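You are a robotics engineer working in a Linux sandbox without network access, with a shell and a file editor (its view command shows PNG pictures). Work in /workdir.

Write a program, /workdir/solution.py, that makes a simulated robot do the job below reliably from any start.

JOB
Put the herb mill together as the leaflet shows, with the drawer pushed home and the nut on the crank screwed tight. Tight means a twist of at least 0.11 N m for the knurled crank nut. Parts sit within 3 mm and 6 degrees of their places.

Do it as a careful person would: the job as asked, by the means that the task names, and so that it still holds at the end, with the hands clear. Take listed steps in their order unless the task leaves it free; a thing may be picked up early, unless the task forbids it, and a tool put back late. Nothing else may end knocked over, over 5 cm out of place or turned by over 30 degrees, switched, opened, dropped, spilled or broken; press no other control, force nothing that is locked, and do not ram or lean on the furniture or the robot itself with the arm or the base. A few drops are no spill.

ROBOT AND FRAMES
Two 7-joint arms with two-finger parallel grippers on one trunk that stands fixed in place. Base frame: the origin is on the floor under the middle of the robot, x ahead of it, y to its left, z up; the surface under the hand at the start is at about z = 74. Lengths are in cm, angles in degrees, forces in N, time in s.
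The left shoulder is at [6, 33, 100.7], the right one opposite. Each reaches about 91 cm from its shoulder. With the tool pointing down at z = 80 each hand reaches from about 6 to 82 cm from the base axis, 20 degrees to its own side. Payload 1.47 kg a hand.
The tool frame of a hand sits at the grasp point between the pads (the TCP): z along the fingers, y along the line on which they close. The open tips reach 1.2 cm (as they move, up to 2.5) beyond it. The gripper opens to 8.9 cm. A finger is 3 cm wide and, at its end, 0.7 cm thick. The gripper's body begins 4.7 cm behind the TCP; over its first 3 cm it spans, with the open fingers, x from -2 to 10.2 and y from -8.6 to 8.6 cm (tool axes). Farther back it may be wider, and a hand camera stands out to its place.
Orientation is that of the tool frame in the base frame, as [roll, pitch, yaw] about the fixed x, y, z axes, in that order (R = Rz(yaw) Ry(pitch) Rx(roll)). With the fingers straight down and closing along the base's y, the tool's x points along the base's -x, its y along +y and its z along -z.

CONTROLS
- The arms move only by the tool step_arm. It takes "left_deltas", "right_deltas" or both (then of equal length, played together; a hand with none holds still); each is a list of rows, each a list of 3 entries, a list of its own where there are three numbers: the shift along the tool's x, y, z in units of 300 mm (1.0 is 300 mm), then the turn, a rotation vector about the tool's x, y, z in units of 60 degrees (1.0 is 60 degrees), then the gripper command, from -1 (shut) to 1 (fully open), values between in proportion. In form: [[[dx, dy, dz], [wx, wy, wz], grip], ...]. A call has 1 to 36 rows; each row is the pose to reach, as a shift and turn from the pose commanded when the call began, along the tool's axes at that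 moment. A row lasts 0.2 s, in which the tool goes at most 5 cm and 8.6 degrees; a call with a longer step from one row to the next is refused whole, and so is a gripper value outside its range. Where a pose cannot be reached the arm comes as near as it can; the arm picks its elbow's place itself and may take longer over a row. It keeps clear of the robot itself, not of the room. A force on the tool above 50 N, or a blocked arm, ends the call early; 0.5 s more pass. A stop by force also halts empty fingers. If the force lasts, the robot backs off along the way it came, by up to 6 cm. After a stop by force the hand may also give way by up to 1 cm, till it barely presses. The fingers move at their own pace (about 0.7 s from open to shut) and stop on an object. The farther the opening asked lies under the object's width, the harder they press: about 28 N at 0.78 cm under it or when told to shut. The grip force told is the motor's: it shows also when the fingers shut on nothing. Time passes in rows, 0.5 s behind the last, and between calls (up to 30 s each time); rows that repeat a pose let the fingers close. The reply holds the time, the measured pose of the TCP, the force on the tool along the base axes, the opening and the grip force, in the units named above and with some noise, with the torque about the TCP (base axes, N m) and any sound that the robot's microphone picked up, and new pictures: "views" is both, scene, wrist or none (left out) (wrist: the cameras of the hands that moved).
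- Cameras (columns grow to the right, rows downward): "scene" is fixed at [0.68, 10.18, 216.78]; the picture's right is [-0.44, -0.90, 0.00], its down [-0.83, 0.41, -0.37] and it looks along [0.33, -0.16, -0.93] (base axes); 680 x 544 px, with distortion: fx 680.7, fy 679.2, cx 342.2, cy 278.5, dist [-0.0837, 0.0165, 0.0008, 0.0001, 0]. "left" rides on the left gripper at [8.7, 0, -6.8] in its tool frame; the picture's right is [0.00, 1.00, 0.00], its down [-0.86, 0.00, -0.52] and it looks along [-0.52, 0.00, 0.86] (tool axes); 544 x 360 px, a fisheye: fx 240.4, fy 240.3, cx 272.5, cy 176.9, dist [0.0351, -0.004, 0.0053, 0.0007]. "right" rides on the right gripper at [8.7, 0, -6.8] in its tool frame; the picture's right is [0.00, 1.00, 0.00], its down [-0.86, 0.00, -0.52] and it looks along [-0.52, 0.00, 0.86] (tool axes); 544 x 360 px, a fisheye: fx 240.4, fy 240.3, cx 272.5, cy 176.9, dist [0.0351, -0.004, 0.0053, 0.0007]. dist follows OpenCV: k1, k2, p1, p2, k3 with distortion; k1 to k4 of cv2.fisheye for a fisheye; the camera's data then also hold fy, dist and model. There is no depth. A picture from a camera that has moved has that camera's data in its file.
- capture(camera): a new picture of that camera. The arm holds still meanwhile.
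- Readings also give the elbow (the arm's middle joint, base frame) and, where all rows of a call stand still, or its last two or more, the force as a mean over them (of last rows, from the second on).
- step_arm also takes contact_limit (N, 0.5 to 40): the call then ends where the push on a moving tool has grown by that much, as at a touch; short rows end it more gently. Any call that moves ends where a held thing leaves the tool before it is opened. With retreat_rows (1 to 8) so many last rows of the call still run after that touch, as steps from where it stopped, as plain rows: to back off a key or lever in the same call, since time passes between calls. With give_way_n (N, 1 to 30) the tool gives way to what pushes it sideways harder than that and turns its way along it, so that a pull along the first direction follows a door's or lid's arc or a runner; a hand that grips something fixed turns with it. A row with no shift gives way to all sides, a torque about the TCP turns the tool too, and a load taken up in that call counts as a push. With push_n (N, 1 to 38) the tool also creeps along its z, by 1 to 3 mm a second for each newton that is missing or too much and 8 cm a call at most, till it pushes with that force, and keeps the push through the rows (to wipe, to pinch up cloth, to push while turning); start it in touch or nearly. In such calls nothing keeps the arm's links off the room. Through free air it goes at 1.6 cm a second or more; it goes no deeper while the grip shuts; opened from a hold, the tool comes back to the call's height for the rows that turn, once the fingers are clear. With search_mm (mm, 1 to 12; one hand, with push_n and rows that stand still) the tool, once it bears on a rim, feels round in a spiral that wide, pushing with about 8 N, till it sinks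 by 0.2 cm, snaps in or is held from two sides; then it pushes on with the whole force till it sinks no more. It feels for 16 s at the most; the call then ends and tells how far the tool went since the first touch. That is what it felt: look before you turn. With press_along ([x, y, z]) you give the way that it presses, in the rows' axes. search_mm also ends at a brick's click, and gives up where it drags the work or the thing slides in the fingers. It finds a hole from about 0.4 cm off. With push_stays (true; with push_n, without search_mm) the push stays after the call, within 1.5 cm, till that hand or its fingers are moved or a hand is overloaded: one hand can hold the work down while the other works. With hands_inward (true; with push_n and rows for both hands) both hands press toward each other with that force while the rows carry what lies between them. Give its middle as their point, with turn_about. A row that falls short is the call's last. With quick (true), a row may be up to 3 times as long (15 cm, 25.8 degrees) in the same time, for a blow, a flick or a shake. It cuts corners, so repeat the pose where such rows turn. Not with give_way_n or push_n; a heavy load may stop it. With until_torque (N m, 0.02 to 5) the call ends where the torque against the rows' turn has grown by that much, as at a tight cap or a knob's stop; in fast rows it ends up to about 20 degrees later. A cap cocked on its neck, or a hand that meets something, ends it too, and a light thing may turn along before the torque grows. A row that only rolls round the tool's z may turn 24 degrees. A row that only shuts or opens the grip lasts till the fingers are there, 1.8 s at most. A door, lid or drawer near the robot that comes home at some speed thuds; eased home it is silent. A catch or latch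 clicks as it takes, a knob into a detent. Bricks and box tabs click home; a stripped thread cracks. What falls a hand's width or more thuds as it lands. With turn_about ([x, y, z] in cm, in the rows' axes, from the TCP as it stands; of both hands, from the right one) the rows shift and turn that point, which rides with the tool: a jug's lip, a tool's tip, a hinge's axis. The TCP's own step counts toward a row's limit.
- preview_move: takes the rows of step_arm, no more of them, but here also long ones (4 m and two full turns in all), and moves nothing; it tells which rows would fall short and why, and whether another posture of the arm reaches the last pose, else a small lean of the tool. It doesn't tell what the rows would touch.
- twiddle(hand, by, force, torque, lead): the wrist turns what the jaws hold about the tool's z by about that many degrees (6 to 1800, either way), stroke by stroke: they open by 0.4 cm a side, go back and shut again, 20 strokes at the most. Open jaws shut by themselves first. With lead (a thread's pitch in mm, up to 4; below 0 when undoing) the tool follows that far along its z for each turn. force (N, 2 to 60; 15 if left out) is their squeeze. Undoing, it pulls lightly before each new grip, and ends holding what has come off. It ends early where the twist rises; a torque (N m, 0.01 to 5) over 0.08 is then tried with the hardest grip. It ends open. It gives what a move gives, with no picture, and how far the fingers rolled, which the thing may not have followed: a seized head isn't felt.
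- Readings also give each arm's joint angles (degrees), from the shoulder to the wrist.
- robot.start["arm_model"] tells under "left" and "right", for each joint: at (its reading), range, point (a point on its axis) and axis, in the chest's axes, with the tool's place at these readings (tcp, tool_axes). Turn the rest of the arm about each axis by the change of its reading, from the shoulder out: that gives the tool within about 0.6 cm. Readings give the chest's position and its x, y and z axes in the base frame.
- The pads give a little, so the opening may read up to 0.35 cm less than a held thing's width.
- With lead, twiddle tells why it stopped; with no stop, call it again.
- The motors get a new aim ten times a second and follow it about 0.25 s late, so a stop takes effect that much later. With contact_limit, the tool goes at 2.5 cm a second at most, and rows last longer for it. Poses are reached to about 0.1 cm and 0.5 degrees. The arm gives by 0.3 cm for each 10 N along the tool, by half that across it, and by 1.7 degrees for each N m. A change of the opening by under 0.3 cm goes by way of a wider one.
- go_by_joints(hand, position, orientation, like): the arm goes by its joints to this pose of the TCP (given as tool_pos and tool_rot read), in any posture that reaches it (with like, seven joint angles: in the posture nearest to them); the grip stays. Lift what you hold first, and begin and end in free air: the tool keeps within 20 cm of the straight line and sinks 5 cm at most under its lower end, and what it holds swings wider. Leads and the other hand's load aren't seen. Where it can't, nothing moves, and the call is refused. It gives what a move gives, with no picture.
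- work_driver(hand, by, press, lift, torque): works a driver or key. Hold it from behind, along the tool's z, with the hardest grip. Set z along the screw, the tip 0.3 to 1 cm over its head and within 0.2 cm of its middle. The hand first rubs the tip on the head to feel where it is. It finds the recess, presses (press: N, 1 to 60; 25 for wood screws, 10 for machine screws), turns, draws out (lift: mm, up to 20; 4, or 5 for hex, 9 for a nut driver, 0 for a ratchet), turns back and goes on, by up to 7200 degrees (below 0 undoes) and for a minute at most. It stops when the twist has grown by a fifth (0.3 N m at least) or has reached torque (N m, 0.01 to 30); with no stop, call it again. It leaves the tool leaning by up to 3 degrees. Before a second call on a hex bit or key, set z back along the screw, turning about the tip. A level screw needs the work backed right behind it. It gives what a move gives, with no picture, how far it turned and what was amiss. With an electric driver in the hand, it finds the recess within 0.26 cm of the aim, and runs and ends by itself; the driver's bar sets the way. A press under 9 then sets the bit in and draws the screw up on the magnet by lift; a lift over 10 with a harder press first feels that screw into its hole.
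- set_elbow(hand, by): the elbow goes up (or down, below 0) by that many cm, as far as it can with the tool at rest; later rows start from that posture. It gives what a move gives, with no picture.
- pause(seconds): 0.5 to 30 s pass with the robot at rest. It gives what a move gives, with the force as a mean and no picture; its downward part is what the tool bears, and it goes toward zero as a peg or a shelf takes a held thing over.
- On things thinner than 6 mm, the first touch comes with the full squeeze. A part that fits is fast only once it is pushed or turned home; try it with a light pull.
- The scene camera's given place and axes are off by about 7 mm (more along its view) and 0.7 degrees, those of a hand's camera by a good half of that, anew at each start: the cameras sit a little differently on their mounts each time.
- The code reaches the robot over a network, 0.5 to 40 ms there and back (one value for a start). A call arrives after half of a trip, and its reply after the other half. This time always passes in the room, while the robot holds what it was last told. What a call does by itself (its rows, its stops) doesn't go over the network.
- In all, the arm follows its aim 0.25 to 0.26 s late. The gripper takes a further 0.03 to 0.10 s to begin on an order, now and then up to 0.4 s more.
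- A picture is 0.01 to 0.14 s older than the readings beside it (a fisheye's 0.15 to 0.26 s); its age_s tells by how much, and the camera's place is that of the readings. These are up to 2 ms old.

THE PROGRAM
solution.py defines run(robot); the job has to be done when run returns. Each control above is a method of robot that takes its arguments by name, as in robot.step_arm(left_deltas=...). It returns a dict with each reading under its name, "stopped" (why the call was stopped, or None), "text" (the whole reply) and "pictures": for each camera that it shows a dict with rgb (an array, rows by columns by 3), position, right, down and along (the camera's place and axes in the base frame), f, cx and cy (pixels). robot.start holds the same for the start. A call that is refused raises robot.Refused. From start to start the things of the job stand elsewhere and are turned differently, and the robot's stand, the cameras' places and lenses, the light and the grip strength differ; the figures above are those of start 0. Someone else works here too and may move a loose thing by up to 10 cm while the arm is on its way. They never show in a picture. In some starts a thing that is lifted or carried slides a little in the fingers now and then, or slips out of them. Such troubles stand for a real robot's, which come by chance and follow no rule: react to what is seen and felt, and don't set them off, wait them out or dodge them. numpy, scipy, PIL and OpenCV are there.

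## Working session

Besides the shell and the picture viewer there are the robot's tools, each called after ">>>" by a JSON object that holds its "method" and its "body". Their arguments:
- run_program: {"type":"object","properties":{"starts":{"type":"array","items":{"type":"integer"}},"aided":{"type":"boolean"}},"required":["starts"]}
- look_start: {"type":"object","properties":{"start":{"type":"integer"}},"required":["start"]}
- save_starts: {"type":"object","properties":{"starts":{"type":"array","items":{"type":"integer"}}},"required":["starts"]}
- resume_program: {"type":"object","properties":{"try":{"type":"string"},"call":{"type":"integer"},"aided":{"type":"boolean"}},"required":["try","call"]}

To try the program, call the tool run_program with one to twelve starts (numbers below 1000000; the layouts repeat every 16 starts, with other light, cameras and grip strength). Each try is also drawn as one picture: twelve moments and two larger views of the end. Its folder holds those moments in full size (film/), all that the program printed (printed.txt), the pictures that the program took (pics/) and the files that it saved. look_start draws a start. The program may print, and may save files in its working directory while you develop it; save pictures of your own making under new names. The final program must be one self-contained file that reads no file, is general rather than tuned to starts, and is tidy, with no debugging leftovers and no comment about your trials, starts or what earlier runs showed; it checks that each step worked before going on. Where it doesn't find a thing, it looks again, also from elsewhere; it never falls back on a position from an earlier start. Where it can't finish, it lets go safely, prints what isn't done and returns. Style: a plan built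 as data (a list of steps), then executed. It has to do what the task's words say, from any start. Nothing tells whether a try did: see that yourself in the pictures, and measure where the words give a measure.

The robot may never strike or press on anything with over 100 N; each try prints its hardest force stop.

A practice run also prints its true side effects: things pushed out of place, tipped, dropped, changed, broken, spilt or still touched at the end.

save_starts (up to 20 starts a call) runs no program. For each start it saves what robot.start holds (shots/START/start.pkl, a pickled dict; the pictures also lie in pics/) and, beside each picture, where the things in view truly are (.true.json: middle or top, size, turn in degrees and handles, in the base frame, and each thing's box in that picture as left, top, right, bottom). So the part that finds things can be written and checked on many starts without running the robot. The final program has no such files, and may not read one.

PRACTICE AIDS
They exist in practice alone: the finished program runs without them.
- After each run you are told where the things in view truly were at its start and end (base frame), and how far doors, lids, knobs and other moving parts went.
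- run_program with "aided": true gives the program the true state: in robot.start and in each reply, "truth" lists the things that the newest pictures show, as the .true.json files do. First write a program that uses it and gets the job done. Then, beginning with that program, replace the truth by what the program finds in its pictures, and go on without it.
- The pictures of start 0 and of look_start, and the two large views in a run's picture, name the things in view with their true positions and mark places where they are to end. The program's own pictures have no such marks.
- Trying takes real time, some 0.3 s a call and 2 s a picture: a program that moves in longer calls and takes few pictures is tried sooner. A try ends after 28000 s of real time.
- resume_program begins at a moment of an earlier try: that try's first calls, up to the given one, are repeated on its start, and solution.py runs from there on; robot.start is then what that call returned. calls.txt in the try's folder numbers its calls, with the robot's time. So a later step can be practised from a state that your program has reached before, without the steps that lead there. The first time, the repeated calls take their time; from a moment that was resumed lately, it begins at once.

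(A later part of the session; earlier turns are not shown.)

```bash
cd /workdir && md5sum solution.py solution_batch032.py.bak && ls runs/033_start214 && cat runs/033_start214/printed.txt && ls runs/033_start214/pics | wc -l && wc -l src/*.py
```

```text
f49cb7732b3923e5001aefc527db1e51  solution.py
f49cb7732b3923e5001aefc527db1e51  solution_batch032.py.bak
calls.txt
film
film.png
pics
printed.txt
solution.py
seat the ring burr in the notches: the ring burr slipped out of the fingers
seat the ring burr in the notches: the fingers missed the ring burr
seat the ring burr in the notches: the ring burr is no longer where it was
seat the ring burr in the notches: the ring burr is no longer where it was
seat the ring burr in the notches: the ring burr is no longer where it was
seat the ring burr in the notches: the ring burr is no longer where it was
seat the ring burr in the notches: the ring burr is no longer where it was
seat the ring burr in the notches: the ring burr is no longer where it was
seat the ring burr in the notches: the ring burr is no longer where it was
seat the ring burr in the notches: the ring burr is no longer where it was
seat the ring burr in the notches: the ring burr is no longer where it was
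seat the ring burr in the notches: the ring burr is no longer where it was
put the hopper on: the hopper does not go in
put the hopper on: the hopper slipped out of the fingers
put the hopper on: the hopper does not go in
put the hopper on: the hopper does not go in
put the hopper on: the hopper slipped out of the fingers
put the hopper on: the hopper does not go in
put the hopper on: the hopper does not go in
put the hopper on: the hopper does not go in
put the hopper on: the hopper does not go in
put the hopper on: the hopper slipped out of the fingers
put the hopper on: the hopper does not go in
put the hopper on: the hopper does not go in
put the hopper on: the hopper does not go in
put the hopper on: the hopper does not go in
put the hopper on: the hopper does not go in
put the hopper on: the hopper does not go in
put the hopper on: the hopper does not go in
put the hopper on: the hopper slipped out of the fingers
put the hopper on: the hopper does not go in
put the hopper on: the hopper slipped out of the fingers
Not done: put the hopper on; put the cover on; put the crank on the square; start the nut on its thread; screw the nut tight; turn the crank to the side; check the finished mill
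728
   105 src/1_core.py
   119 src/2_shapes.py
   131 src/2b_parts.py
   229 src/3_vision.py
   130 src/3b_hunt.py
   161 src/4_arms.py
   293 src/5_scene.py
   318 src/6_planning.py
   734 src/7_job.py
  2220 total
```

View /workdir/runs/033_start214/film.png

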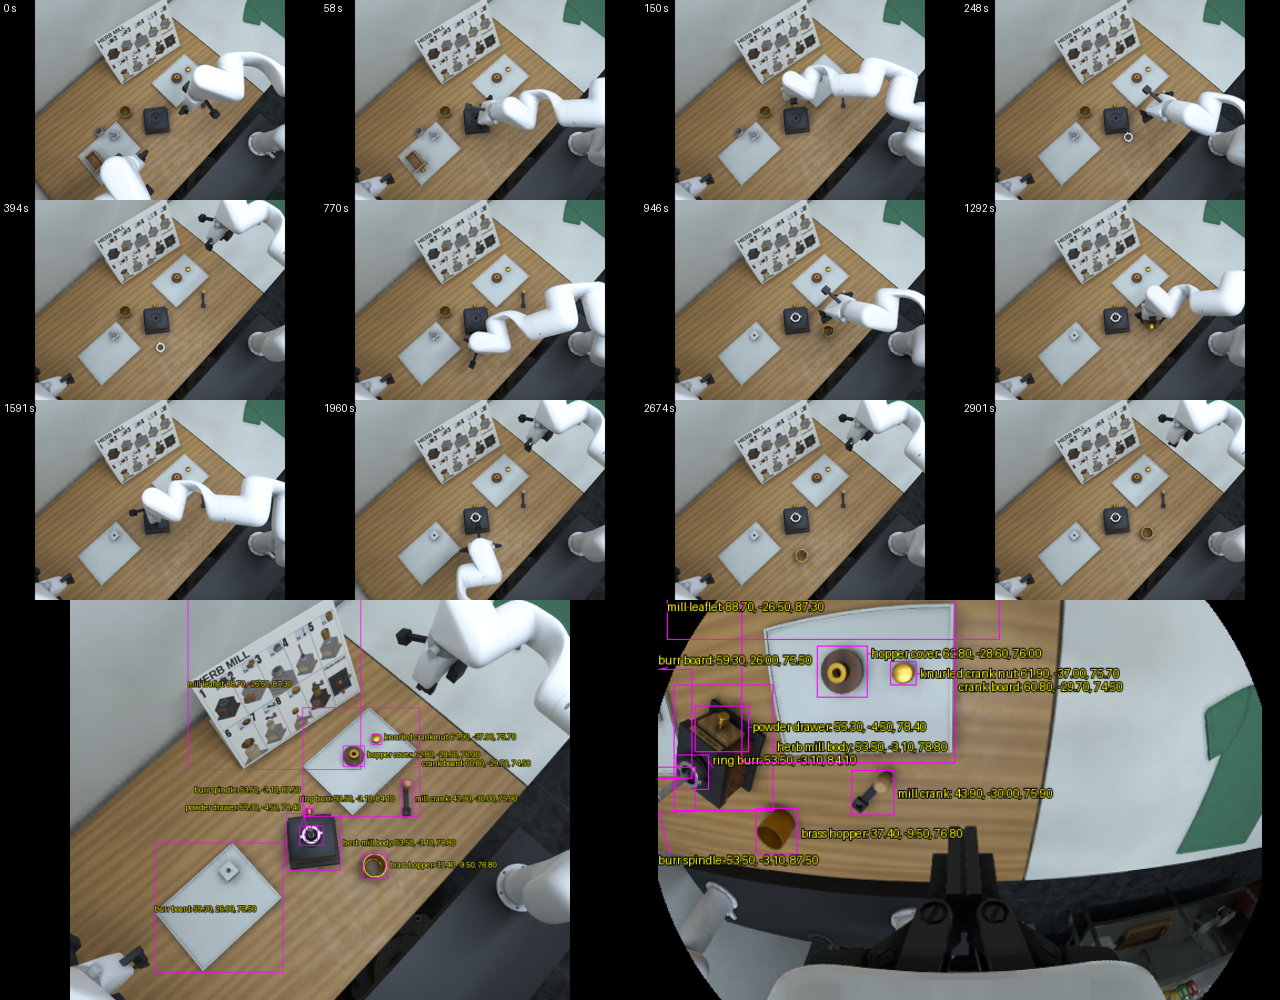

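```bash
cd /workdir && cat src/7_job.py | sed -n 1,380p
```

```text
# ------------------------------------------------------------------------------------------ job

# Where the cameras look down from: x, the distance to the hand's own side and the height over the table.
STATIONS = ((48, 42, 37), (68, 42, 34), (68, 15, 34), (48, 15, 37))
MORE_STATIONS = ((42, 28, 40), (58, 50, 34), (58, 28, 32), (78, 28, 32), (58, 13, 32))

WIGGLES = [radius * towards(angle) for radius, step in ((0, 360), (0.13, 90), (0.27, 60), (0.45, 45))
           for angle in range(0, 360, step)]
NOWHERE = np.zeros(GRID, bool)

# The thread's pitch, how far over its seat the nut meets the thread, one stroke's turn and the final twist in N m.
PITCH, THREAD_START, STROKE, TIGHT = 0.125, 0.82, 170, 0.15

# The crank has play on the square. Stopped this far short, both it and the spindle are within their limits.
CRANK_END = 3.5

# Until the nut is tight, the weight of the knob tilts the crank by this much.
CRANK_SAG = 8

# When a step fails again and again, the cameras look from elsewhere: turned and leant by this much more.
SIDESTEPS = ((0, 0), (45, -15), (-45, 15), (-45, -15), (45, 15), (0, -25))


class Job:
    """The skills that the plan is made of. Each raises Setback when its own check fails."""

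    def __init__(self, robot):
        self.robot, self.arms, self.scene = robot, Arms(robot), Scene()
        self.mounts = {hand: MOUNT for hand in HANDS}
        self.calibrated = False
        self.held = None
        self.sidestep = SIDESTEPS[0]

    # moving

    def travel(self, goals, opening=None):
        """Takes hands to poses, over whatever is in between."""
        heights, paths = self.scene.ceiling(), {}
        for hand, goal in goals.items():
            carrying = self.held is not None and self.held.hand == hand
            clouds = [hand_cloud(round(self.arms.width(hand), 1))]
            if carrying:
                clouds.append(self.held.cloud())
            elif opening is not None:
                self.arms.grip[hand] = opening
                clouds.append(hand_cloud(opening))
            paths[hand] = plan_route(heights, hand, self.arms.sweep(hand, goal), np.vstack(clouds), carrying)
        stopped = self.arms.play(paths)
        self.check_hold()
        if stopped:
            raise Setback(f"a move ended early: {stopped}")
        for hand in goals:
            self.arms.tuck_elbow(hand)

    def park(self, hand):
        if norm(origin(self.arms.aim[hand]) - origin(REST[hand])) > 1:
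            self.travel({hand: REST[hand]})
            self.arms.straighten(hand)

    def bring(self, hand, goal, opening=None):
        """One hand goes to work while the other keeps out of its way."""
        self.park(OTHER[hand])
        if self.held is None and self.arms.winding(hand) > 60:
            self.park(hand)
        self.travel({hand: goal}, opening)

    def descend(self, hand, goal, opening, complaint):
        """Brings an empty hand over a pose and feels its way down to it."""
        self.bring(hand, shift(z=HOVER) @ goal, opening)
        if self.arms.move(hand, goal, step=0.5, contact_limit=4):
            self.arms.nudge(hand, HOVER * UP)
            raise Setback(complaint)

    def carry(self, goal):
        """Takes the held part to a pose. It may have slid down in the fingers, so the last stretch goes by touch."""
        hand, tool = self.held.hand, goal @ self.held.tool
        self.bring(hand, shift(z=LAST_STRETCH) @ tool)
        if self.arms.move(hand, tool, step=0.5, hold=1, contact_limit=4):
            self.arms.nudge(hand, 0.5 * UP, hold=1)
        self.check_hold()

    def check_hold(self):
        """Notices when the held part has dropped, or hangs from the fingers by something else."""
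        grasp, arms, scene = self.held, self.arms, self.scene
        if grasp is None or abs(arms.width(grasp.hand) - grasp.grip.width) < 0.5:
            return
        scene.lose(grasp.name, arms.pose(grasp.hand) @ inverse(grasp.tool))
        tips = place(arms.pose(grasp.hand), (0, 0, tip(0)))
        if SPINDLE in scene.seated and norm(tips - place(scene.pose(SPINDLE), (0, 0, 10))) < 4:
            self.release(2 * HOVER)
            raise Setback(f"the {grasp.name} slipped out of the fingers round the spindle")
        arms.set_grip(grasp.hand, 0)
        width = arms.width(grasp.hand)
        if width < 0.15:
            self.held = None
            raise Setback(f"the {grasp.name} slipped out of the fingers")
        grasp.grip, grasp.sag = replace(grasp.grip, width=width, opening=min(width + 3, FULL_OPENING)), 8
        raise Setback(f"the {grasp.name} hangs askew in the fingers")

    def release(self, rise=HOVER):
        hand, grip = self.held.hand, self.held.grip
        self.held = None
        self.arms.set_grip(hand, min(grip.opening, grip.width + 1.6))
        self.arms.nudge(hand, rise * UP, step=2, hold=1)

    # looking

    def shoot(self, hand):
        picture = self.robot.capture(camera=hand)["pictures"][hand]
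        return View(picture, hand, self.arms.pose(hand), self.arms.width(hand), self.mounts)

    def look(self, hand, target, distance, subject, turned=0, lean=30):
        turned, lean = np.add((turned, lean), self.sidestep)
        self.bring(hand, plan_viewpoint(self.scene, hand, target, distance, subject, turned, lean), FULL_OPENING)
        return self.shoot(hand)

    def look_around(self, hand, target, subject, offset=0):
        """Close views of a point from the left, the front and the right."""
        wishes = (85 - offset, 10), (offset, 45), (-85 + offset, 10)
        return [self.look(hand, target, 22, subject, turned=turned, lean=lean) for turned, lean in wishes]

    def tour(self, stations):
        """Both cameras look straight down on the table from a few places, mirrored left and right."""
        views, heights, camera_down = [], self.scene.ceiling(), pointing(0, leaning(31, 0))
        for x, y, height in stations:
            goals = {}
            for hand in HANDS:
                goal = aimed(np.array([x, y * SIDE[hand], TABLE]), height, camera_down)
                rise = lift_needed(heights, hand, goal, hand_cloud(FULL_OPENING)) + TRAVEL_GAP
                if rise < 10:
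                    goals[hand] = shift(z=max(rise, 0)) @ goal
            if goals:
                self.travel(goals, FULL_OPENING)
            views += [self.shoot(hand) for hand in goals]
        return views

    def survey(self):
        """Finds the body and all loose parts anew; what is missed is sought from other places."""
        scene, views = self.scene, []
        scene.complete = False
        for stations in (STATIONS, MORE_STATIONS):
            for hand in HANDS:
                self.park(hand)
            views += self.tour(stations)
            scene.map_table(views)
            body = scene.search_body(views)
            missing = [BODY]
            if body is not None:
                moved = inverse(scene.poses.get(BODY, body)) @ body
                if not self.calibrated or norm(origin(moved)) > 0.7 or norm(turn_of(moved)) > 6:
                    self.study_body(body, views)
                    scene.map_table(views)
                missing = scene.find_parts(views)
                if stations is MORE_STATIONS or set(missing) <= set(scene.fallen):
                    missing = [name for name in missing if not self.track_down(name, views)]
            if not missing:
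                scene.complete = True
                return
        raise Setback(f"not found: {', '.join(missing)}")

    def study_body(self, body, earlier=()):
        """Measures the body from all round. The first time, this also calibrates both cameras."""
        scene, views = self.scene, list(earlier)
        scene.poses[BODY] = body
        for hand in HANDS:
            views += self.look_around(hand, origin(body) + 6 * UP, scene.mill())
        if self.calibrated:
            body, support = scene.measure(BODY, views, body, (1, 1, 0, 0, 0, 5), (20, 12, 8, 5, 3, 2, 2))
        else:
            self.mounts.update({hand: MOUNT for hand in HANDS})
            for chosen, reaches in ((earlier, (8, 5, 3)), (views, (8, 5, 3, 2, 2))):
                body, support = fit(chosen, SHAPES[BODY], body, (1, 1, 0, 0, 0, 5), reaches, mount_slack=6 * [0.4])
        if support < 0.45:
            raise Setback("the body does not match what the cameras see")
        scene.poses[BODY] = body
        if not self.calibrated:
            self.find_mouth(views)
            self.calibrated = True

    def find_mouth(self, views):
        """The notches of the collar give the body's x axis, and the label on its front tells which way."""
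        scene, body = self.scene, self.scene.pose(BODY)
        quarters = round(wrap(yaw_of(scene.best_turn(BODY, views, body, [])) - yaw_of(body)) / 90)
        faces = [body @ turn(z=90 * quarters + by) for by in (0, 180)]
        for distance, turned in ((16, 0), (20, 60), (20, -60)):
            target = min((place(face, (0, -distance, 8)) for face in faces), key=lambda point: point[0])
            views = [*views, self.look(nearest_hand(target), target, 20, [BODY], turned=turned)]
            evidence = [label_evidence(views, face) for face in faces]
            if abs(evidence[0] - evidence[1]) > 0.015:
                scene.poses[BODY] = faces[int(np.argmax(evidence))]
                return
        raise Setback("the front of the body cannot be made out")

    def update(self, name, view):
        """Measures a loose part again. Returns whether it is still about where it was."""
        before = self.scene.pose(name)
        if not is_flat(before):
            return self.scene.measure(name, [view], before, NEAR, (3, 2))[1] > 0.33
        pose, support = self.scene.measure(name, [view], before, FLAT, (8, 5, 3, 2, 2))
        if support < 0.4:
            return False
        self.scene.poses[name] = pose if name != SPINDLE else shift(*origin(pose) - origin(before)) @ before
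        return True

    def track_down(self, name, views):
        """Looks for a part wherever the views hint at it, and where it fell."""
        scene, tried = self.scene, []
        points = scene.suspects(name, views)
        points[1:1] = [scene.fallen[name]] if name in scene.fallen else []
        for point in points:
            if len(tried) < 3 and all(norm((point - other)[:2]) > 4 for other in tried):
                tried.append(point)
                if self.examine(name, point):
                    return True
        return False

    def examine(self, name, point):
        """Makes out from several sides how a part near a point lies. Returns whether it is there."""
        scene, views, radius = self.scene, [], 10
        least_support = 0.44 if name == SPINDLE else 0.5
        scene.forget(name)
        point = np.r_[point[:2], min(point[2], scene.heights(0.25)[cells_of(point)] + 6)]
        for count in range(3):
            hand = OTHER[nearest_hand(point)] if count == 1 and abs(point[1]) < 12 else nearest_hand(point)
            with suppress(Setback):
                views += self.look_around(hand, point, [], 30 * count)
            hits = scene.hunt(name, views[-6:], point, radius) if views else []
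            if hits and hits[0][0] > 0.05:
                score, support, pose = hits[0]
                middle = place(pose, SHAPES[name].middle)
                if norm(middle - point) < 3 and score > 0.15 and support > least_support:
                    scene.note(name, pose)
                    return True
                point, radius = middle, 5
        return False

    def glance(self, name):
        """Looks at a part and checks that neither it nor one of its neighbours has been moved."""
        scene = self.scene
        middle = place(scene.pose(name), SHAPES[name].middle)
        if name in scene.fallen or not is_flat(scene.pose(name)):
            if not self.examine(name, middle):
                raise Setback(f"the {name} is no longer where it was")
            return
        view = self.look(nearest_hand(middle), middle, 25, [name])
        others = [other for other in scene.poses if other != name and scene.in_plain_sight(other, view)]
        if not self.update(name, view) or any(
                scene.measure(other, [view], scene.pose(other), FREE, (3, 2))[1] < 0.33 for other in others):
            raise Setback("something has been moved")
        if name == RING:
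            scene.poses[RING] = scene.best_turn(RING, [view], scene.pose(RING), scene.things([RING]))

    def check_body(self, view, held=()):
        """Checks that the body has not been moved. A view from above also refines its pose."""
        scene, before = self.scene, self.scene.pose(BODY)
        if view.shows(place(before, SHAPES[BODY].points)).mean() > 0.25:
            body, support = scene.measure(BODY, [view], before, (0.2, 0.2, 0, 0, 0, 0.3), (4, 3, 2, 2), held=held)
            if support < 0.35:
                raise Setback("the body is no longer where it was")
            if angle_between(view.tool[:3, 2], -UP) < 40:
                scene.poses[BODY] = body

    def check_seat(self, name, view, seat):
        """Measures a part on the mill and checks that it is down in its seat."""
        scene = self.scene
        slack = 0.15, 0.15, 0.5, 2, 8 if name == CRANK else 2, 4
        pose, support = scene.measure(name, [view], seat, slack, pivot=seat)
        if support < 0.35 or pose[2, 3] - seat[2, 3] > PARTS[name].last_gap + 0.15:
            scene.forget(name)
            scene.lose(name, seat)
            raise Setback(f"the {name} is not in its seat")
        scene.seat(name, shift(*origin(seat) - origin(pose)) @ pose)

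    # taking and putting

    def pick(self, name, goals, fitting):
        """Takes a part for one of the goals. Returns False if no grasp suits."""
        scene, arms = self.scene, self.arms
        for _ in range(3):
            grasp = plan_grasp(scene, name, goals, fitting)
            if grasp is None:
                return False
            hand, before = grasp.hand, scene.pose(name)
            self.bring(hand, shift(z=HOVER) @ before @ grasp.tool, grasp.grip.opening)
            if not self.update(name, self.shoot(hand)):
                raise Setback(f"the {name} is no longer where it was")
            change = inverse(before) @ scene.pose(name)
            if norm(origin(change)) < 0.4 and norm(turn_of(change)) < 8:
                break
        else:
            raise Setback(f"the {name} cannot be pinned down")
        tool = scene.pose(name) @ grasp.tool
        arms.move(hand, shift(z=HOVER - 1) @ tool)
        if arms.move(hand, tool, step=0.5, contact_limit=5) and norm(origin(arms.pose(hand)) - origin(tool)) > 0.3:
            arms.nudge(hand, HOVER * UP)
            raise Setback(f"the fingers met something on their way to the {name}")
        arms.home_in(hand, tool, (0, 0, tip(grasp.grip.width)))
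        arms.set_grip(hand, 0)
        self.held = grasp
        if abs(arms.width(hand) - grasp.grip.width) > 0.35:
            self.release()
            raise Setback(f"the fingers missed the {name}")
        scene.forget(name)
        return True

    def check_in_hand(self):
        """Measures how the held part sits in the fingers. A change too slight for a slide counts by half."""
        grasp, scene = self.held, self.scene
        view, to_end = self.shoot(grasp.hand), PARTS[grasp.name].slide
        pose, pads = view.tool @ inverse(grasp.tool), view.tool @ shift(z=tip(grasp.grip.width) - 0.5)
        kept, kept_support = scene.measure(grasp.name, [view], pose, NEAR, (3, 2, 2), pads)
        sags = np.arange(to_end if view.width < grasp.grip.width - 0.25 else 0, to_end + 1.6, 0.5)
        slides = product(sags, (0, 12, -12)) if kept_support < 0.6 else [(0, 0)]
        starts = [shift(z=-sag) @ pads @ turn(y=swing) @ inverse(pads) @ pose for sag, swing in slides]
        trials = [scene.measure(grasp.name, [view], start, SLIDING, (7, 4, 3, 2, 2), pads) for start in starts]
        seen, support = max(trials, key=lambda trial: trial[1])
        if support < 0.4:
            raise Setback(f"the {grasp.name} has shifted in the fingers")
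        slide = inverse(pose) @ seen
        if support < kept_support + 0.08 or (norm(origin(slide)) < 0.25 and norm(turn_of(slide)) < 2.5):
            seen = shift(*(origin(kept) - origin(pose)) / 2) @ pose
        grasp.tool, grasp.grip = inverse(seen) @ view.tool, replace(grasp.grip, width=view.width)
        return view

    def insert(self, seat, lead_in):
        """Feels the held part into a seat, trying a little to each side whenever it lands on a rim."""
        arms, hand, tool, name = self.arms, self.held.hand, self.held.tool, self.held.name
        part = PARTS[name]
        lever, axis, gap = place(inverse(tool), part.nose), seat[:3, :3] @ part.way, lead_in
        across = np.array([[1, 0, 0], np.cross(part.way, [1, 0, 0])])
        pattern = [shift(*wiggle[:2] @ across) for wiggle in WIGGLES]
        pattern[5:5] = [turn(z=by) for by in part.twists]
        tries, rim = list(pattern), lead_in
        while tries:
            offset = tries.pop(0)
            if gap > 1.6 and abs(yaw_of(offset)) > 0:
                continue
            goal = seat @ offset @ tool
            arms.home_in(hand, shift(*-gap * axis) @ goal, lever, axis)
            arms.move(hand, shift(*0.6 * axis) @ goal, step=0.25, contact_limit=3)
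            self.check_hold()
            left = (origin(goal) - origin(arms.pose(hand))) @ axis
            if left < part.last_gap:
                return
            if left < rim - 0.8:
                seat, tries, rim = seat @ offset, pattern[1:], left
            gap = min(left + 0.35, lead_in)
            arms.nudge(hand, -0.4 * axis)
        arms.nudge(hand, -(lead_in + 1 - gap) * axis, step=0.5)
        raise Setback(f"the {name} does not go in")

    def put_down(self):
        """Sets the held part down at its goal on the table, or the spindle back in its stand."""
        grasp, arms = self.held, self.arms
        upright = tilt_of(grasp.goal) < 1
        into_stand = grasp.name == SPINDLE and upright
        self.carry(shift(z=grasp.sag + (4 if into_stand else 1.5)) @ grasp.goal)
        if into_stand:
            view = self.check_in_hand()
            if self.scene.follow_stand(self.scene.search_boards(Overview([view]))):
                raise Setback("the stand is no longer where it was")
            self.insert(grasp.goal, 2.5)
        else:
            arms.move(grasp.hand, shift(z=-1) @ grasp.goal @ grasp.tool, step=0.3, contact_limit=3)
        self.scene.poses[grasp.name] = grasp.goal
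        if not upright:
            self.scene.lose(grasp.name, grasp.goal)
        self.release()

    def set_aside(self, name, site, keep_out):
        """Moves a part to a bare spot, where it stands level and is easy to take."""
        if self.pick(name, plan_spots(self.scene, name, site, keep_out), fitting=False):
            self.put_down()
        else:
            self.shove(name)

    def shove(self, name):
        hand, start, end = plan_shove(self.scene, name)
```

```bash
cd /workdir && cat src/7_job.py | sed -n 380,740p
```

```text
        hand, start, end = plan_shove(self.scene, name)
        self.descend(hand, start, 0.0, f"the fingers did not get behind the {name}")
        self.arms.move(hand, end, step=0.5, contact_limit=8)
        way = origin(self.arms.pose(hand)) - origin(start)
        self.arms.nudge(hand, -way / max(norm(way), 1))
        self.arms.nudge(hand, HOVER * UP)
        self.scene.poses[name] = shift(*0.8 * way[:2]) @ self.scene.pose(name)
        self.scene.lose(name, self.scene.pose(name))

    def runway(self):
        body = self.scene.pose(BODY)
        return NOWHERE if DRAWER in self.scene.seated else work_area(body, body)

    def fetch(self, name, seats):
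        """Takes a part so that it can be fitted, setting it down once in between if need be."""
        scene = self.scene
        for _ in range(6):
            self.glance(name)
            goals = {hand: [(0, seat) for seat in seats()] for hand in hands_for(name)}
            if (is_flat(scene.pose(name)) or name == SPINDLE) and self.pick(name, goals, fitting=True):
                return
            self.set_aside(name, scene.pose(BODY), self.runway())
        raise Setback(f"the {name} cannot be taken the right way")

    def present(self):
        """Holds the part in front of its seat and measures it and the mill together. Returns the seat."""
        grasp, scene = self.held, self.scene
        self.carry(approach_of(grasp.name, grasp.goal, True)[1])
        planned, before = grasp.tool, scene.pose(BODY)
        view = self.check_in_hand()
        slide = inverse(planned) @ grasp.tool
        if norm(turn_of(slide)) > 7 or norm(origin(slide)) > 1:
            raise Setback(f"the {grasp.name} has slid in the fingers")
        self.check_body(view, [(SHAPES[grasp.name], view.tool @ inverse(grasp.tool))])
        return scene.pose(BODY) @ inverse(before) @ grasp.goal

    # the steps of the plan

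    def make_room(self):
        """Brings the body to where both hands reach it and clears the table in front of its mouth."""
        scene = self.scene
        for _ in range(12):
            body = scene.pose(BODY)
            site, push = plan_site(scene)
            area = work_area(body, site)
            crowd = in_the_way(scene, area, [SPINDLE] if push else [SPINDLE, DRAWER])
            if crowd:
                self.glance(crowd[0])
                self.set_aside(crowd[0], site, area | (norm(CELLS - origin(site)) < 19))
            elif push:
                self.draw_body(site, *push)
            else:
                return
        raise Setback("the body is not yet within reach")

    def draw_body(self, site, hand, start, end):
        arms = self.arms
        self.bring(hand, shift(z=HOVER) @ start, PUSH_OPENING)
        self.check_body(self.shoot(hand))
        self.descend(hand, start, PUSH_OPENING, "the fingers did not get behind the body")
        stopped = arms.move(hand, end, step=0.6)
        back = origin(start) - origin(end)
        for goal in 2 * [shift(*2.2 * back / norm(back)) @ arms.aim[hand]]:
            arms.move(hand, goal, step=1)
        arms.nudge(hand, HOVER * UP)
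        self.scene.poses[BODY] = site
        if stopped:
            raise Setback(f"drawing the body ended early: {stopped}")
        self.study_body(site)

    def slide_drawer_in(self):
        scene, arms = self.scene, self.arms
        self.make_room()
        self.fetch(DRAWER, lambda: seats_of(DRAWER, scene.pose(BODY)))
        if in_the_way(scene, self.runway(), [SPINDLE]):
            raise Setback("something lies in front of the mouth")
        seat, hand = self.present() @ shift(z=0.06), self.held.hand
        self.insert(seat @ shift(y=-8.4), 0.9)
        deep = seat @ shift(y=-DRAWER_RELEASE) @ self.held.tool
        for _ in range(3):
            left = (origin(deep) - origin(arms.pose(hand))) @ seat[:3, 1]
            if left > 0.5:
                arms.nudge(hand, left * seat[:3, 1], step=0.3, give_way_n=1.5, contact_limit=10)
                self.check_hold()
        left = (origin(deep) - origin(arms.pose(hand))) @ seat[:3, 1]
        if left > 1:
            arms.nudge(hand, (left - 7) * seat[:3, 1], step=0.5, give_way_n=1.5)
            raise Setback("the drawer jams")
        scene.seat(DRAWER, seat @ shift(y=-DRAWER_RELEASE - left, z=-0.06))
        self.release()

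    def push_drawer_home(self):
        """Shut fingers push on the knob till the drawer stops."""
        scene, arms = self.scene, self.arms
        body = scene.pose(BODY)
        home = seats_of(DRAWER, body)[0]
        options = [(hand, pointing(yaw_of(body) + yaw)) for hand in HANDS for yaw in (-90, 90)]
        heights, cloud = scene.heights(0.75, scene.mill()), hand_cloud(0.0)
        points = place(scene.pose(DRAWER), (0, -8.3, 3.7)), place(home, (0, -7.55, 3.7))
        for hand, down in sorted(options, key=lambda option: norm(origin(arms.aim[option[0]]) - origin(home))):
            start, end = (shift(*point) @ down for point in points)
            if all(reachable(hand, pose) and lift_needed(heights, hand, pose, cloud) < 0 for pose in (start, end)):
                break
        else:
            raise Setback("no hand gets behind the knob")
        self.descend(hand, start, 0.0, "the fingers did not get behind the knob")
        for limit in (8, 12):
            arms.move(hand, shift(*0.8 * body[:3, 1]) @ end, step=0.3, contact_limit=limit)
            left = (origin(end) - origin(arms.pose(hand))) @ body[:3, 1]
            if left < 0.2:
                break
        arms.nudge(hand, -1.5 * body[:3, 1])
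        arms.nudge(hand, (HOVER + 2) * UP)
        scene.seat(DRAWER, home @ shift(y=-max(left, 0)))
        view = self.look(hand, place(home, (0, -7, 3)), 20, scene.mill())
        pose, support = scene.measure(DRAWER, [view], scene.pose(DRAWER), (0.1, 0.5, 0.05, 0.3, 0.3, 0.3), pivot=home)
        if support < 0.35 or origin(inverse(home) @ pose)[1] < -0.25:
            raise Setback("the drawer is not home")

    def mount(self, name):
        """Puts a part on the mill from above."""
        scene = self.scene
        if name in scene.seated:
            return
        self.fetch(name, lambda: self.crank_seats() if name == CRANK else seats_of(name, scene.pose(BODY)))
        seat, hand = self.present(), self.held.hand
        self.insert(seat, PARTS[name].lead_in)
        placed = self.arms.pose(hand) @ inverse(self.held.tool)
        seat = standing(*(origin(placed) + origin(seat))[:2] / 2, yaw_of(placed), seat[2, 3])
        scene.seat(name, seat)
        self.release(max(TABLE + 23 - self.arms.aim[hand][2, 3], HOVER))
        self.check_seat(name, self.shoot(hand), seat @ turn(y=CRANK_SAG) if name == CRANK else seat)

    def crank_seats(self):
        """The crank goes on the square in any turn that leaves room for the finger that will block it."""
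        body = self.scene.pose(BODY)
        seats = seats_of(CRANK, standing(*origin(body)[:2], yaw_of(self.scene.pose(SPINDLE))))
        return [seat for seat in seats if abs(wrap(yaw_of(seat) - BLOCKER_BEARINGS[0])) > 40]

    def stroke_start(self, point):
        return bearing("right", point) + 58

    def start_nut(self):
        """Sets the nut on the thread, turns it on and pulls lightly to feel that it has caught."""
        scene, arms = self.scene, self.arms
        self.fetch(NUT, lambda: seats_of(NUT, scene.pose(BODY)))
        grasp = self.held
        grasp.goal = grasp.goal @ turn(z=self.stroke_start(origin(grasp.goal)) - yaw_of(grasp.goal @ grasp.tool))
        entry = self.present() @ shift(z=THREAD_START)
        self.insert(entry, 0.9)
        for _ in range(2):
            arms.move("right", arms.aim["right"] @ turn(z=STROKE / 2), push_n=3)
        down = arms.aim["right"]
        caught = arms.nudge("right", 0.45 * UP, step=0.1, contact_limit=2)
        self.check_hold()
        if not caught:
            arms.nudge("right", 2 * UP)
            raise Setback("the nut has not caught the thread")
        arms.move("right", down)
        scene.seat(NUT, standing(*origin(down @ inverse(grasp.tool))[:2], z=entry[2, 3] - PITCH * STROKE / 360))
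        self.release()

    def find_crank(self):
        """Looks down on the mill and measures where the nut is and where the crank points from under it."""
        scene = self.scene
        view = self.look("right", place(scene.pose(BODY), PARTS[CRANK].seat), 19, scene.mill())
        nut, support = scene.measure(NUT, [view], scene.pose(NUT), (0.3, 0.3, 0.05, 0, 0, 0), (8, 5, 3, 2, 2))
        if support < 0.4:
            raise Setback("the nut is not to be seen on the spindle")
        scene.seat(NUT, nut)
        hub = shift(*origin(nut)[:2], TABLE + PARTS[CRANK].seat[2])
        starts = [hub @ turn(z=yaw) @ turn(y=CRANK_SAG / 2) for yaw in range(0, 360, 10)]
        fits = [scene.measure(CRANK, [view], pose, (0.1, 0.1, 0.05, 1, 3, 5), (8, 5, 3, 2), pose) for pose in starts]
        crank, support = max(fits, key=lambda found: found[1])
        if support < 0.37:
            raise Setback("the crank is not to be seen on the mill")
        scene.seat(CRANK, crank)

    def reach_for_nut(self):
        nut, grip = origin(self.scene.pose(NUT)), PARTS[NUT].grips[0]
        tool = shift(*nut) @ grip.tool(self.stroke_start(nut))
        self.travel({"right": shift(z=HOVER) @ tool}, grip.opening)
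        if self.arms.move("right", tool, step=0.5, contact_limit=4):
            self.arms.nudge("right", HOVER * UP)
            raise Setback("the fingers met something on their way to the nut")
        self.arms.home_in("right", tool)
        return tool

    def stroke(self, tool, angle, sink, **options):
        """Takes the nut afresh at the start of the wrist's range and turns it clockwise."""
        arms, grip = self.arms, PARTS[NUT].grips[0]
        if angle_between(arms.aim["right"][:3, 0], tool[:3, 0]) > 2:
            arms.set_grip("right", grip.width + 0.9)
            arms.move("right", tool, swing=22)
        arms.set_grip("right", 0)
        if abs(arms.width("right") - grip.width) > 0.35:
            raise Setback("the fingers missed the nut")
        return arms.move("right", shift(z=-sink) @ tool @ turn(z=angle), **options)

    def leave_nut(self):
        self.arms.set_grip("right", PARTS[NUT].grips[0].opening)
        self.arms.nudge("right", (HOVER + 2) * UP)

    def tighten_nut(self):
        """The left hand holds a finger in the way of the crank's knob while the right one screws."""
        scene, arms = self.scene, self.arms
        self.find_crank()
        axis, crank = origin(scene.pose(BODY)), yaw_of(scene.pose(CRANK))
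        side = next(angle for angle in BLOCKER_BEARINGS if abs(wrap(crank - angle)) > 29)
        tips = axis + 5.5 * towards(side) + 19.6 * UP
        blocker = shift(*tips) @ pointing(side, leaning(70, side + 180)) @ shift(z=-tip(0))
        outside = shift(*12 * towards(side) + 2 * UP) @ blocker
        self.park("right")
        self.travel({"left": outside}, 0.0)
        try:
            if arms.move("left", blocker, step=1, contact_limit=4):
                raise Setback("the left hand met something on its way to the crank")
            tool = self.reach_for_nut()
            try:
                self.run_nut_down(tool)
            finally:
                self.leave_nut()
        finally:
            arms.nudge("left", 0.5 * towards(side - 90))
            arms.move("left", outside, step=1.5)

    def run_nut_down(self, tool):
        scene, arms = self.scene, self.arms
        seat_level = TABLE + PARTS[NUT].seat[2]
        for _ in range(22):
            sink = np.clip(scene.pose(NUT)[2, 3] - seat_level, 0, PITCH * STROKE / 360)
            stopped = self.stroke(tool, STROKE, sink, swing=22, until_torque=0.1)
            if stopped:
                break
            tool = shift(z=-sink) @ tool
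            scene.seat(NUT, shift(z=-sink) @ scene.pose(NUT))
        for _ in range(3):
            stopped = arms.twiddle("right", by=720, force=15, torque=TIGHT, lead=10 * PITCH)
            if "torque asked" in str(stopped):
                scene.seat(NUT, standing(*origin(scene.pose(NUT))[:2], z=seat_level))
                return
        raise Setback("the nut does not get tight")

    def turn_crank(self):
        """Turns the crank, by the nut and in the tightening sense, to where the leaflet shows it."""
        scene = self.scene
        for _ in range(5):
            self.find_crank()
            angle = wrap(yaw_of(scene.pose(CRANK)) - yaw_of(scene.pose(BODY)) - CRANK_END - 170) + 170
            if abs(angle) < 1.5:
                return
            tool = self.reach_for_nut()
            try:
                self.stroke(tool, min(angle, STROKE), 0, swing=8)
            finally:
                self.leave_nut()
        raise Setback("the crank does not point the right way")

    def inspect(self):
        """A last look at the finished mill."""
        scene = self.scene
        views = [self.look(hand, place(scene.pose(BODY), (0, 0, 14)), 24, scene.mill(), lean=lean)
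                 for hand, lean in (("right", 5), ("left", 5))]
        for name in (HOPPER, COVER, CRANK, NUT):
            seat = seats_of(name, scene.pose(BODY))[0]
            pose, support = scene.measure(name, views, seat, (0.3, 0.3, 0.02, 2, 2, 5), pivot=seat)
            if support < 0.35 or norm(origin(pose) - origin(seat)) > 0.4:
                raise Setback(f"the {name} is not in its place")

    def clear_hands(self):
        for hand in HANDS:
            self.park(hand)

    # setbacks

    def recover(self):
        """Puts down what a hand still holds and looks at the whole table again."""
        if self.held:
            self.unload()
        self.survey()

    def unload(self):
        grasp, scene = self.held, self.scene
        scene.poses[grasp.name] = self.arms.pose(grasp.hand) @ inverse(grasp.tool)
        spots = plan_spots(scene, grasp.name, scene.pose(BODY), self.runway())[grasp.hand]
        grasp.setbacks += 1
        if grasp.name == SPINDLE and (grasp.sag or grasp.setbacks > 3):
            spots = [(cost, goal) for cost, goal in spots if not is_flat(goal)]
        scene.forget(grasp.name)
        goals = (plan_goal(grasp, spots, scene.heights(0.75), False, tipping) for tipping in TIPPINGS)
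        grasp.goal = next((goal for goal in goals if goal is not None), None)
        if grasp.goal is None:
            self.let_go()
        else:
            self.put_down()

    def let_go(self):
        """Lowers whatever is still held until it rests on something, and opens the hand."""
        if self.held:
            self.arms.nudge(self.held.hand, -30 * UP, step=0.5, contact_limit=3)
            self.scene.lose(self.held.name, self.arms.pose(self.held.hand) @ inverse(self.held.tool))
            self.release()


# ----------------------------------------------------------------------------------------- plan

@dataclass(frozen=True)
class Step:
    task: str
    skill: object
    arguments: tuple = ()


PLAN = [
    Step("find the body and the parts", Job.survey),
    Step("slide the drawer into the body", Job.slide_drawer_in),
    Step("push the drawer home", Job.push_drawer_home),
    Step("seat the ring burr in the notches", Job.mount, (RING,)),
    Step("set the spindle through the ring", Job.mount, (SPINDLE,)),
    Step("put the hopper on", Job.mount, (HOPPER,)),
    Step("put the cover on", Job.mount, (COVER,)),
    Step("put the crank on the square", Job.mount, (CRANK,)),
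    Step("start the nut on its thread", Job.start_nut),
    Step("screw the nut tight", Job.tighten_nut),
    Step("turn the crank to the side", Job.turn_crank),
    Step("check the finished mill", Job.inspect),
    Step("take the hands away", Job.clear_hands),
]
ATTEMPTS = 20


def attempt(job, step):
    """Does one step, looking again and repeating it after a setback. Returns whether it worked."""
    for count in range(ATTEMPTS):
        job.sidestep = SIDESTEPS[count // 2 % len(SIDESTEPS)]
        try:
            if count and step.skill is not Job.survey:
                job.recover()
            step.skill(job, *step.arguments)
            return True
        except (Setback, job.robot.Refused) as setback:
            print(f"{step.task}: {setback}")
    return False


def run(robot):
    job = Job(robot)
    for index, step in enumerate(PLAN):
        if not attempt(job, step):
            print("Not done: " + "; ".join(left.task for left in PLAN[index:-1]))
            with suppress(Setback, robot.Refused):
                job.let_go()
                job.clear_hands()
            return
    print("The herb mill is put together.")
```

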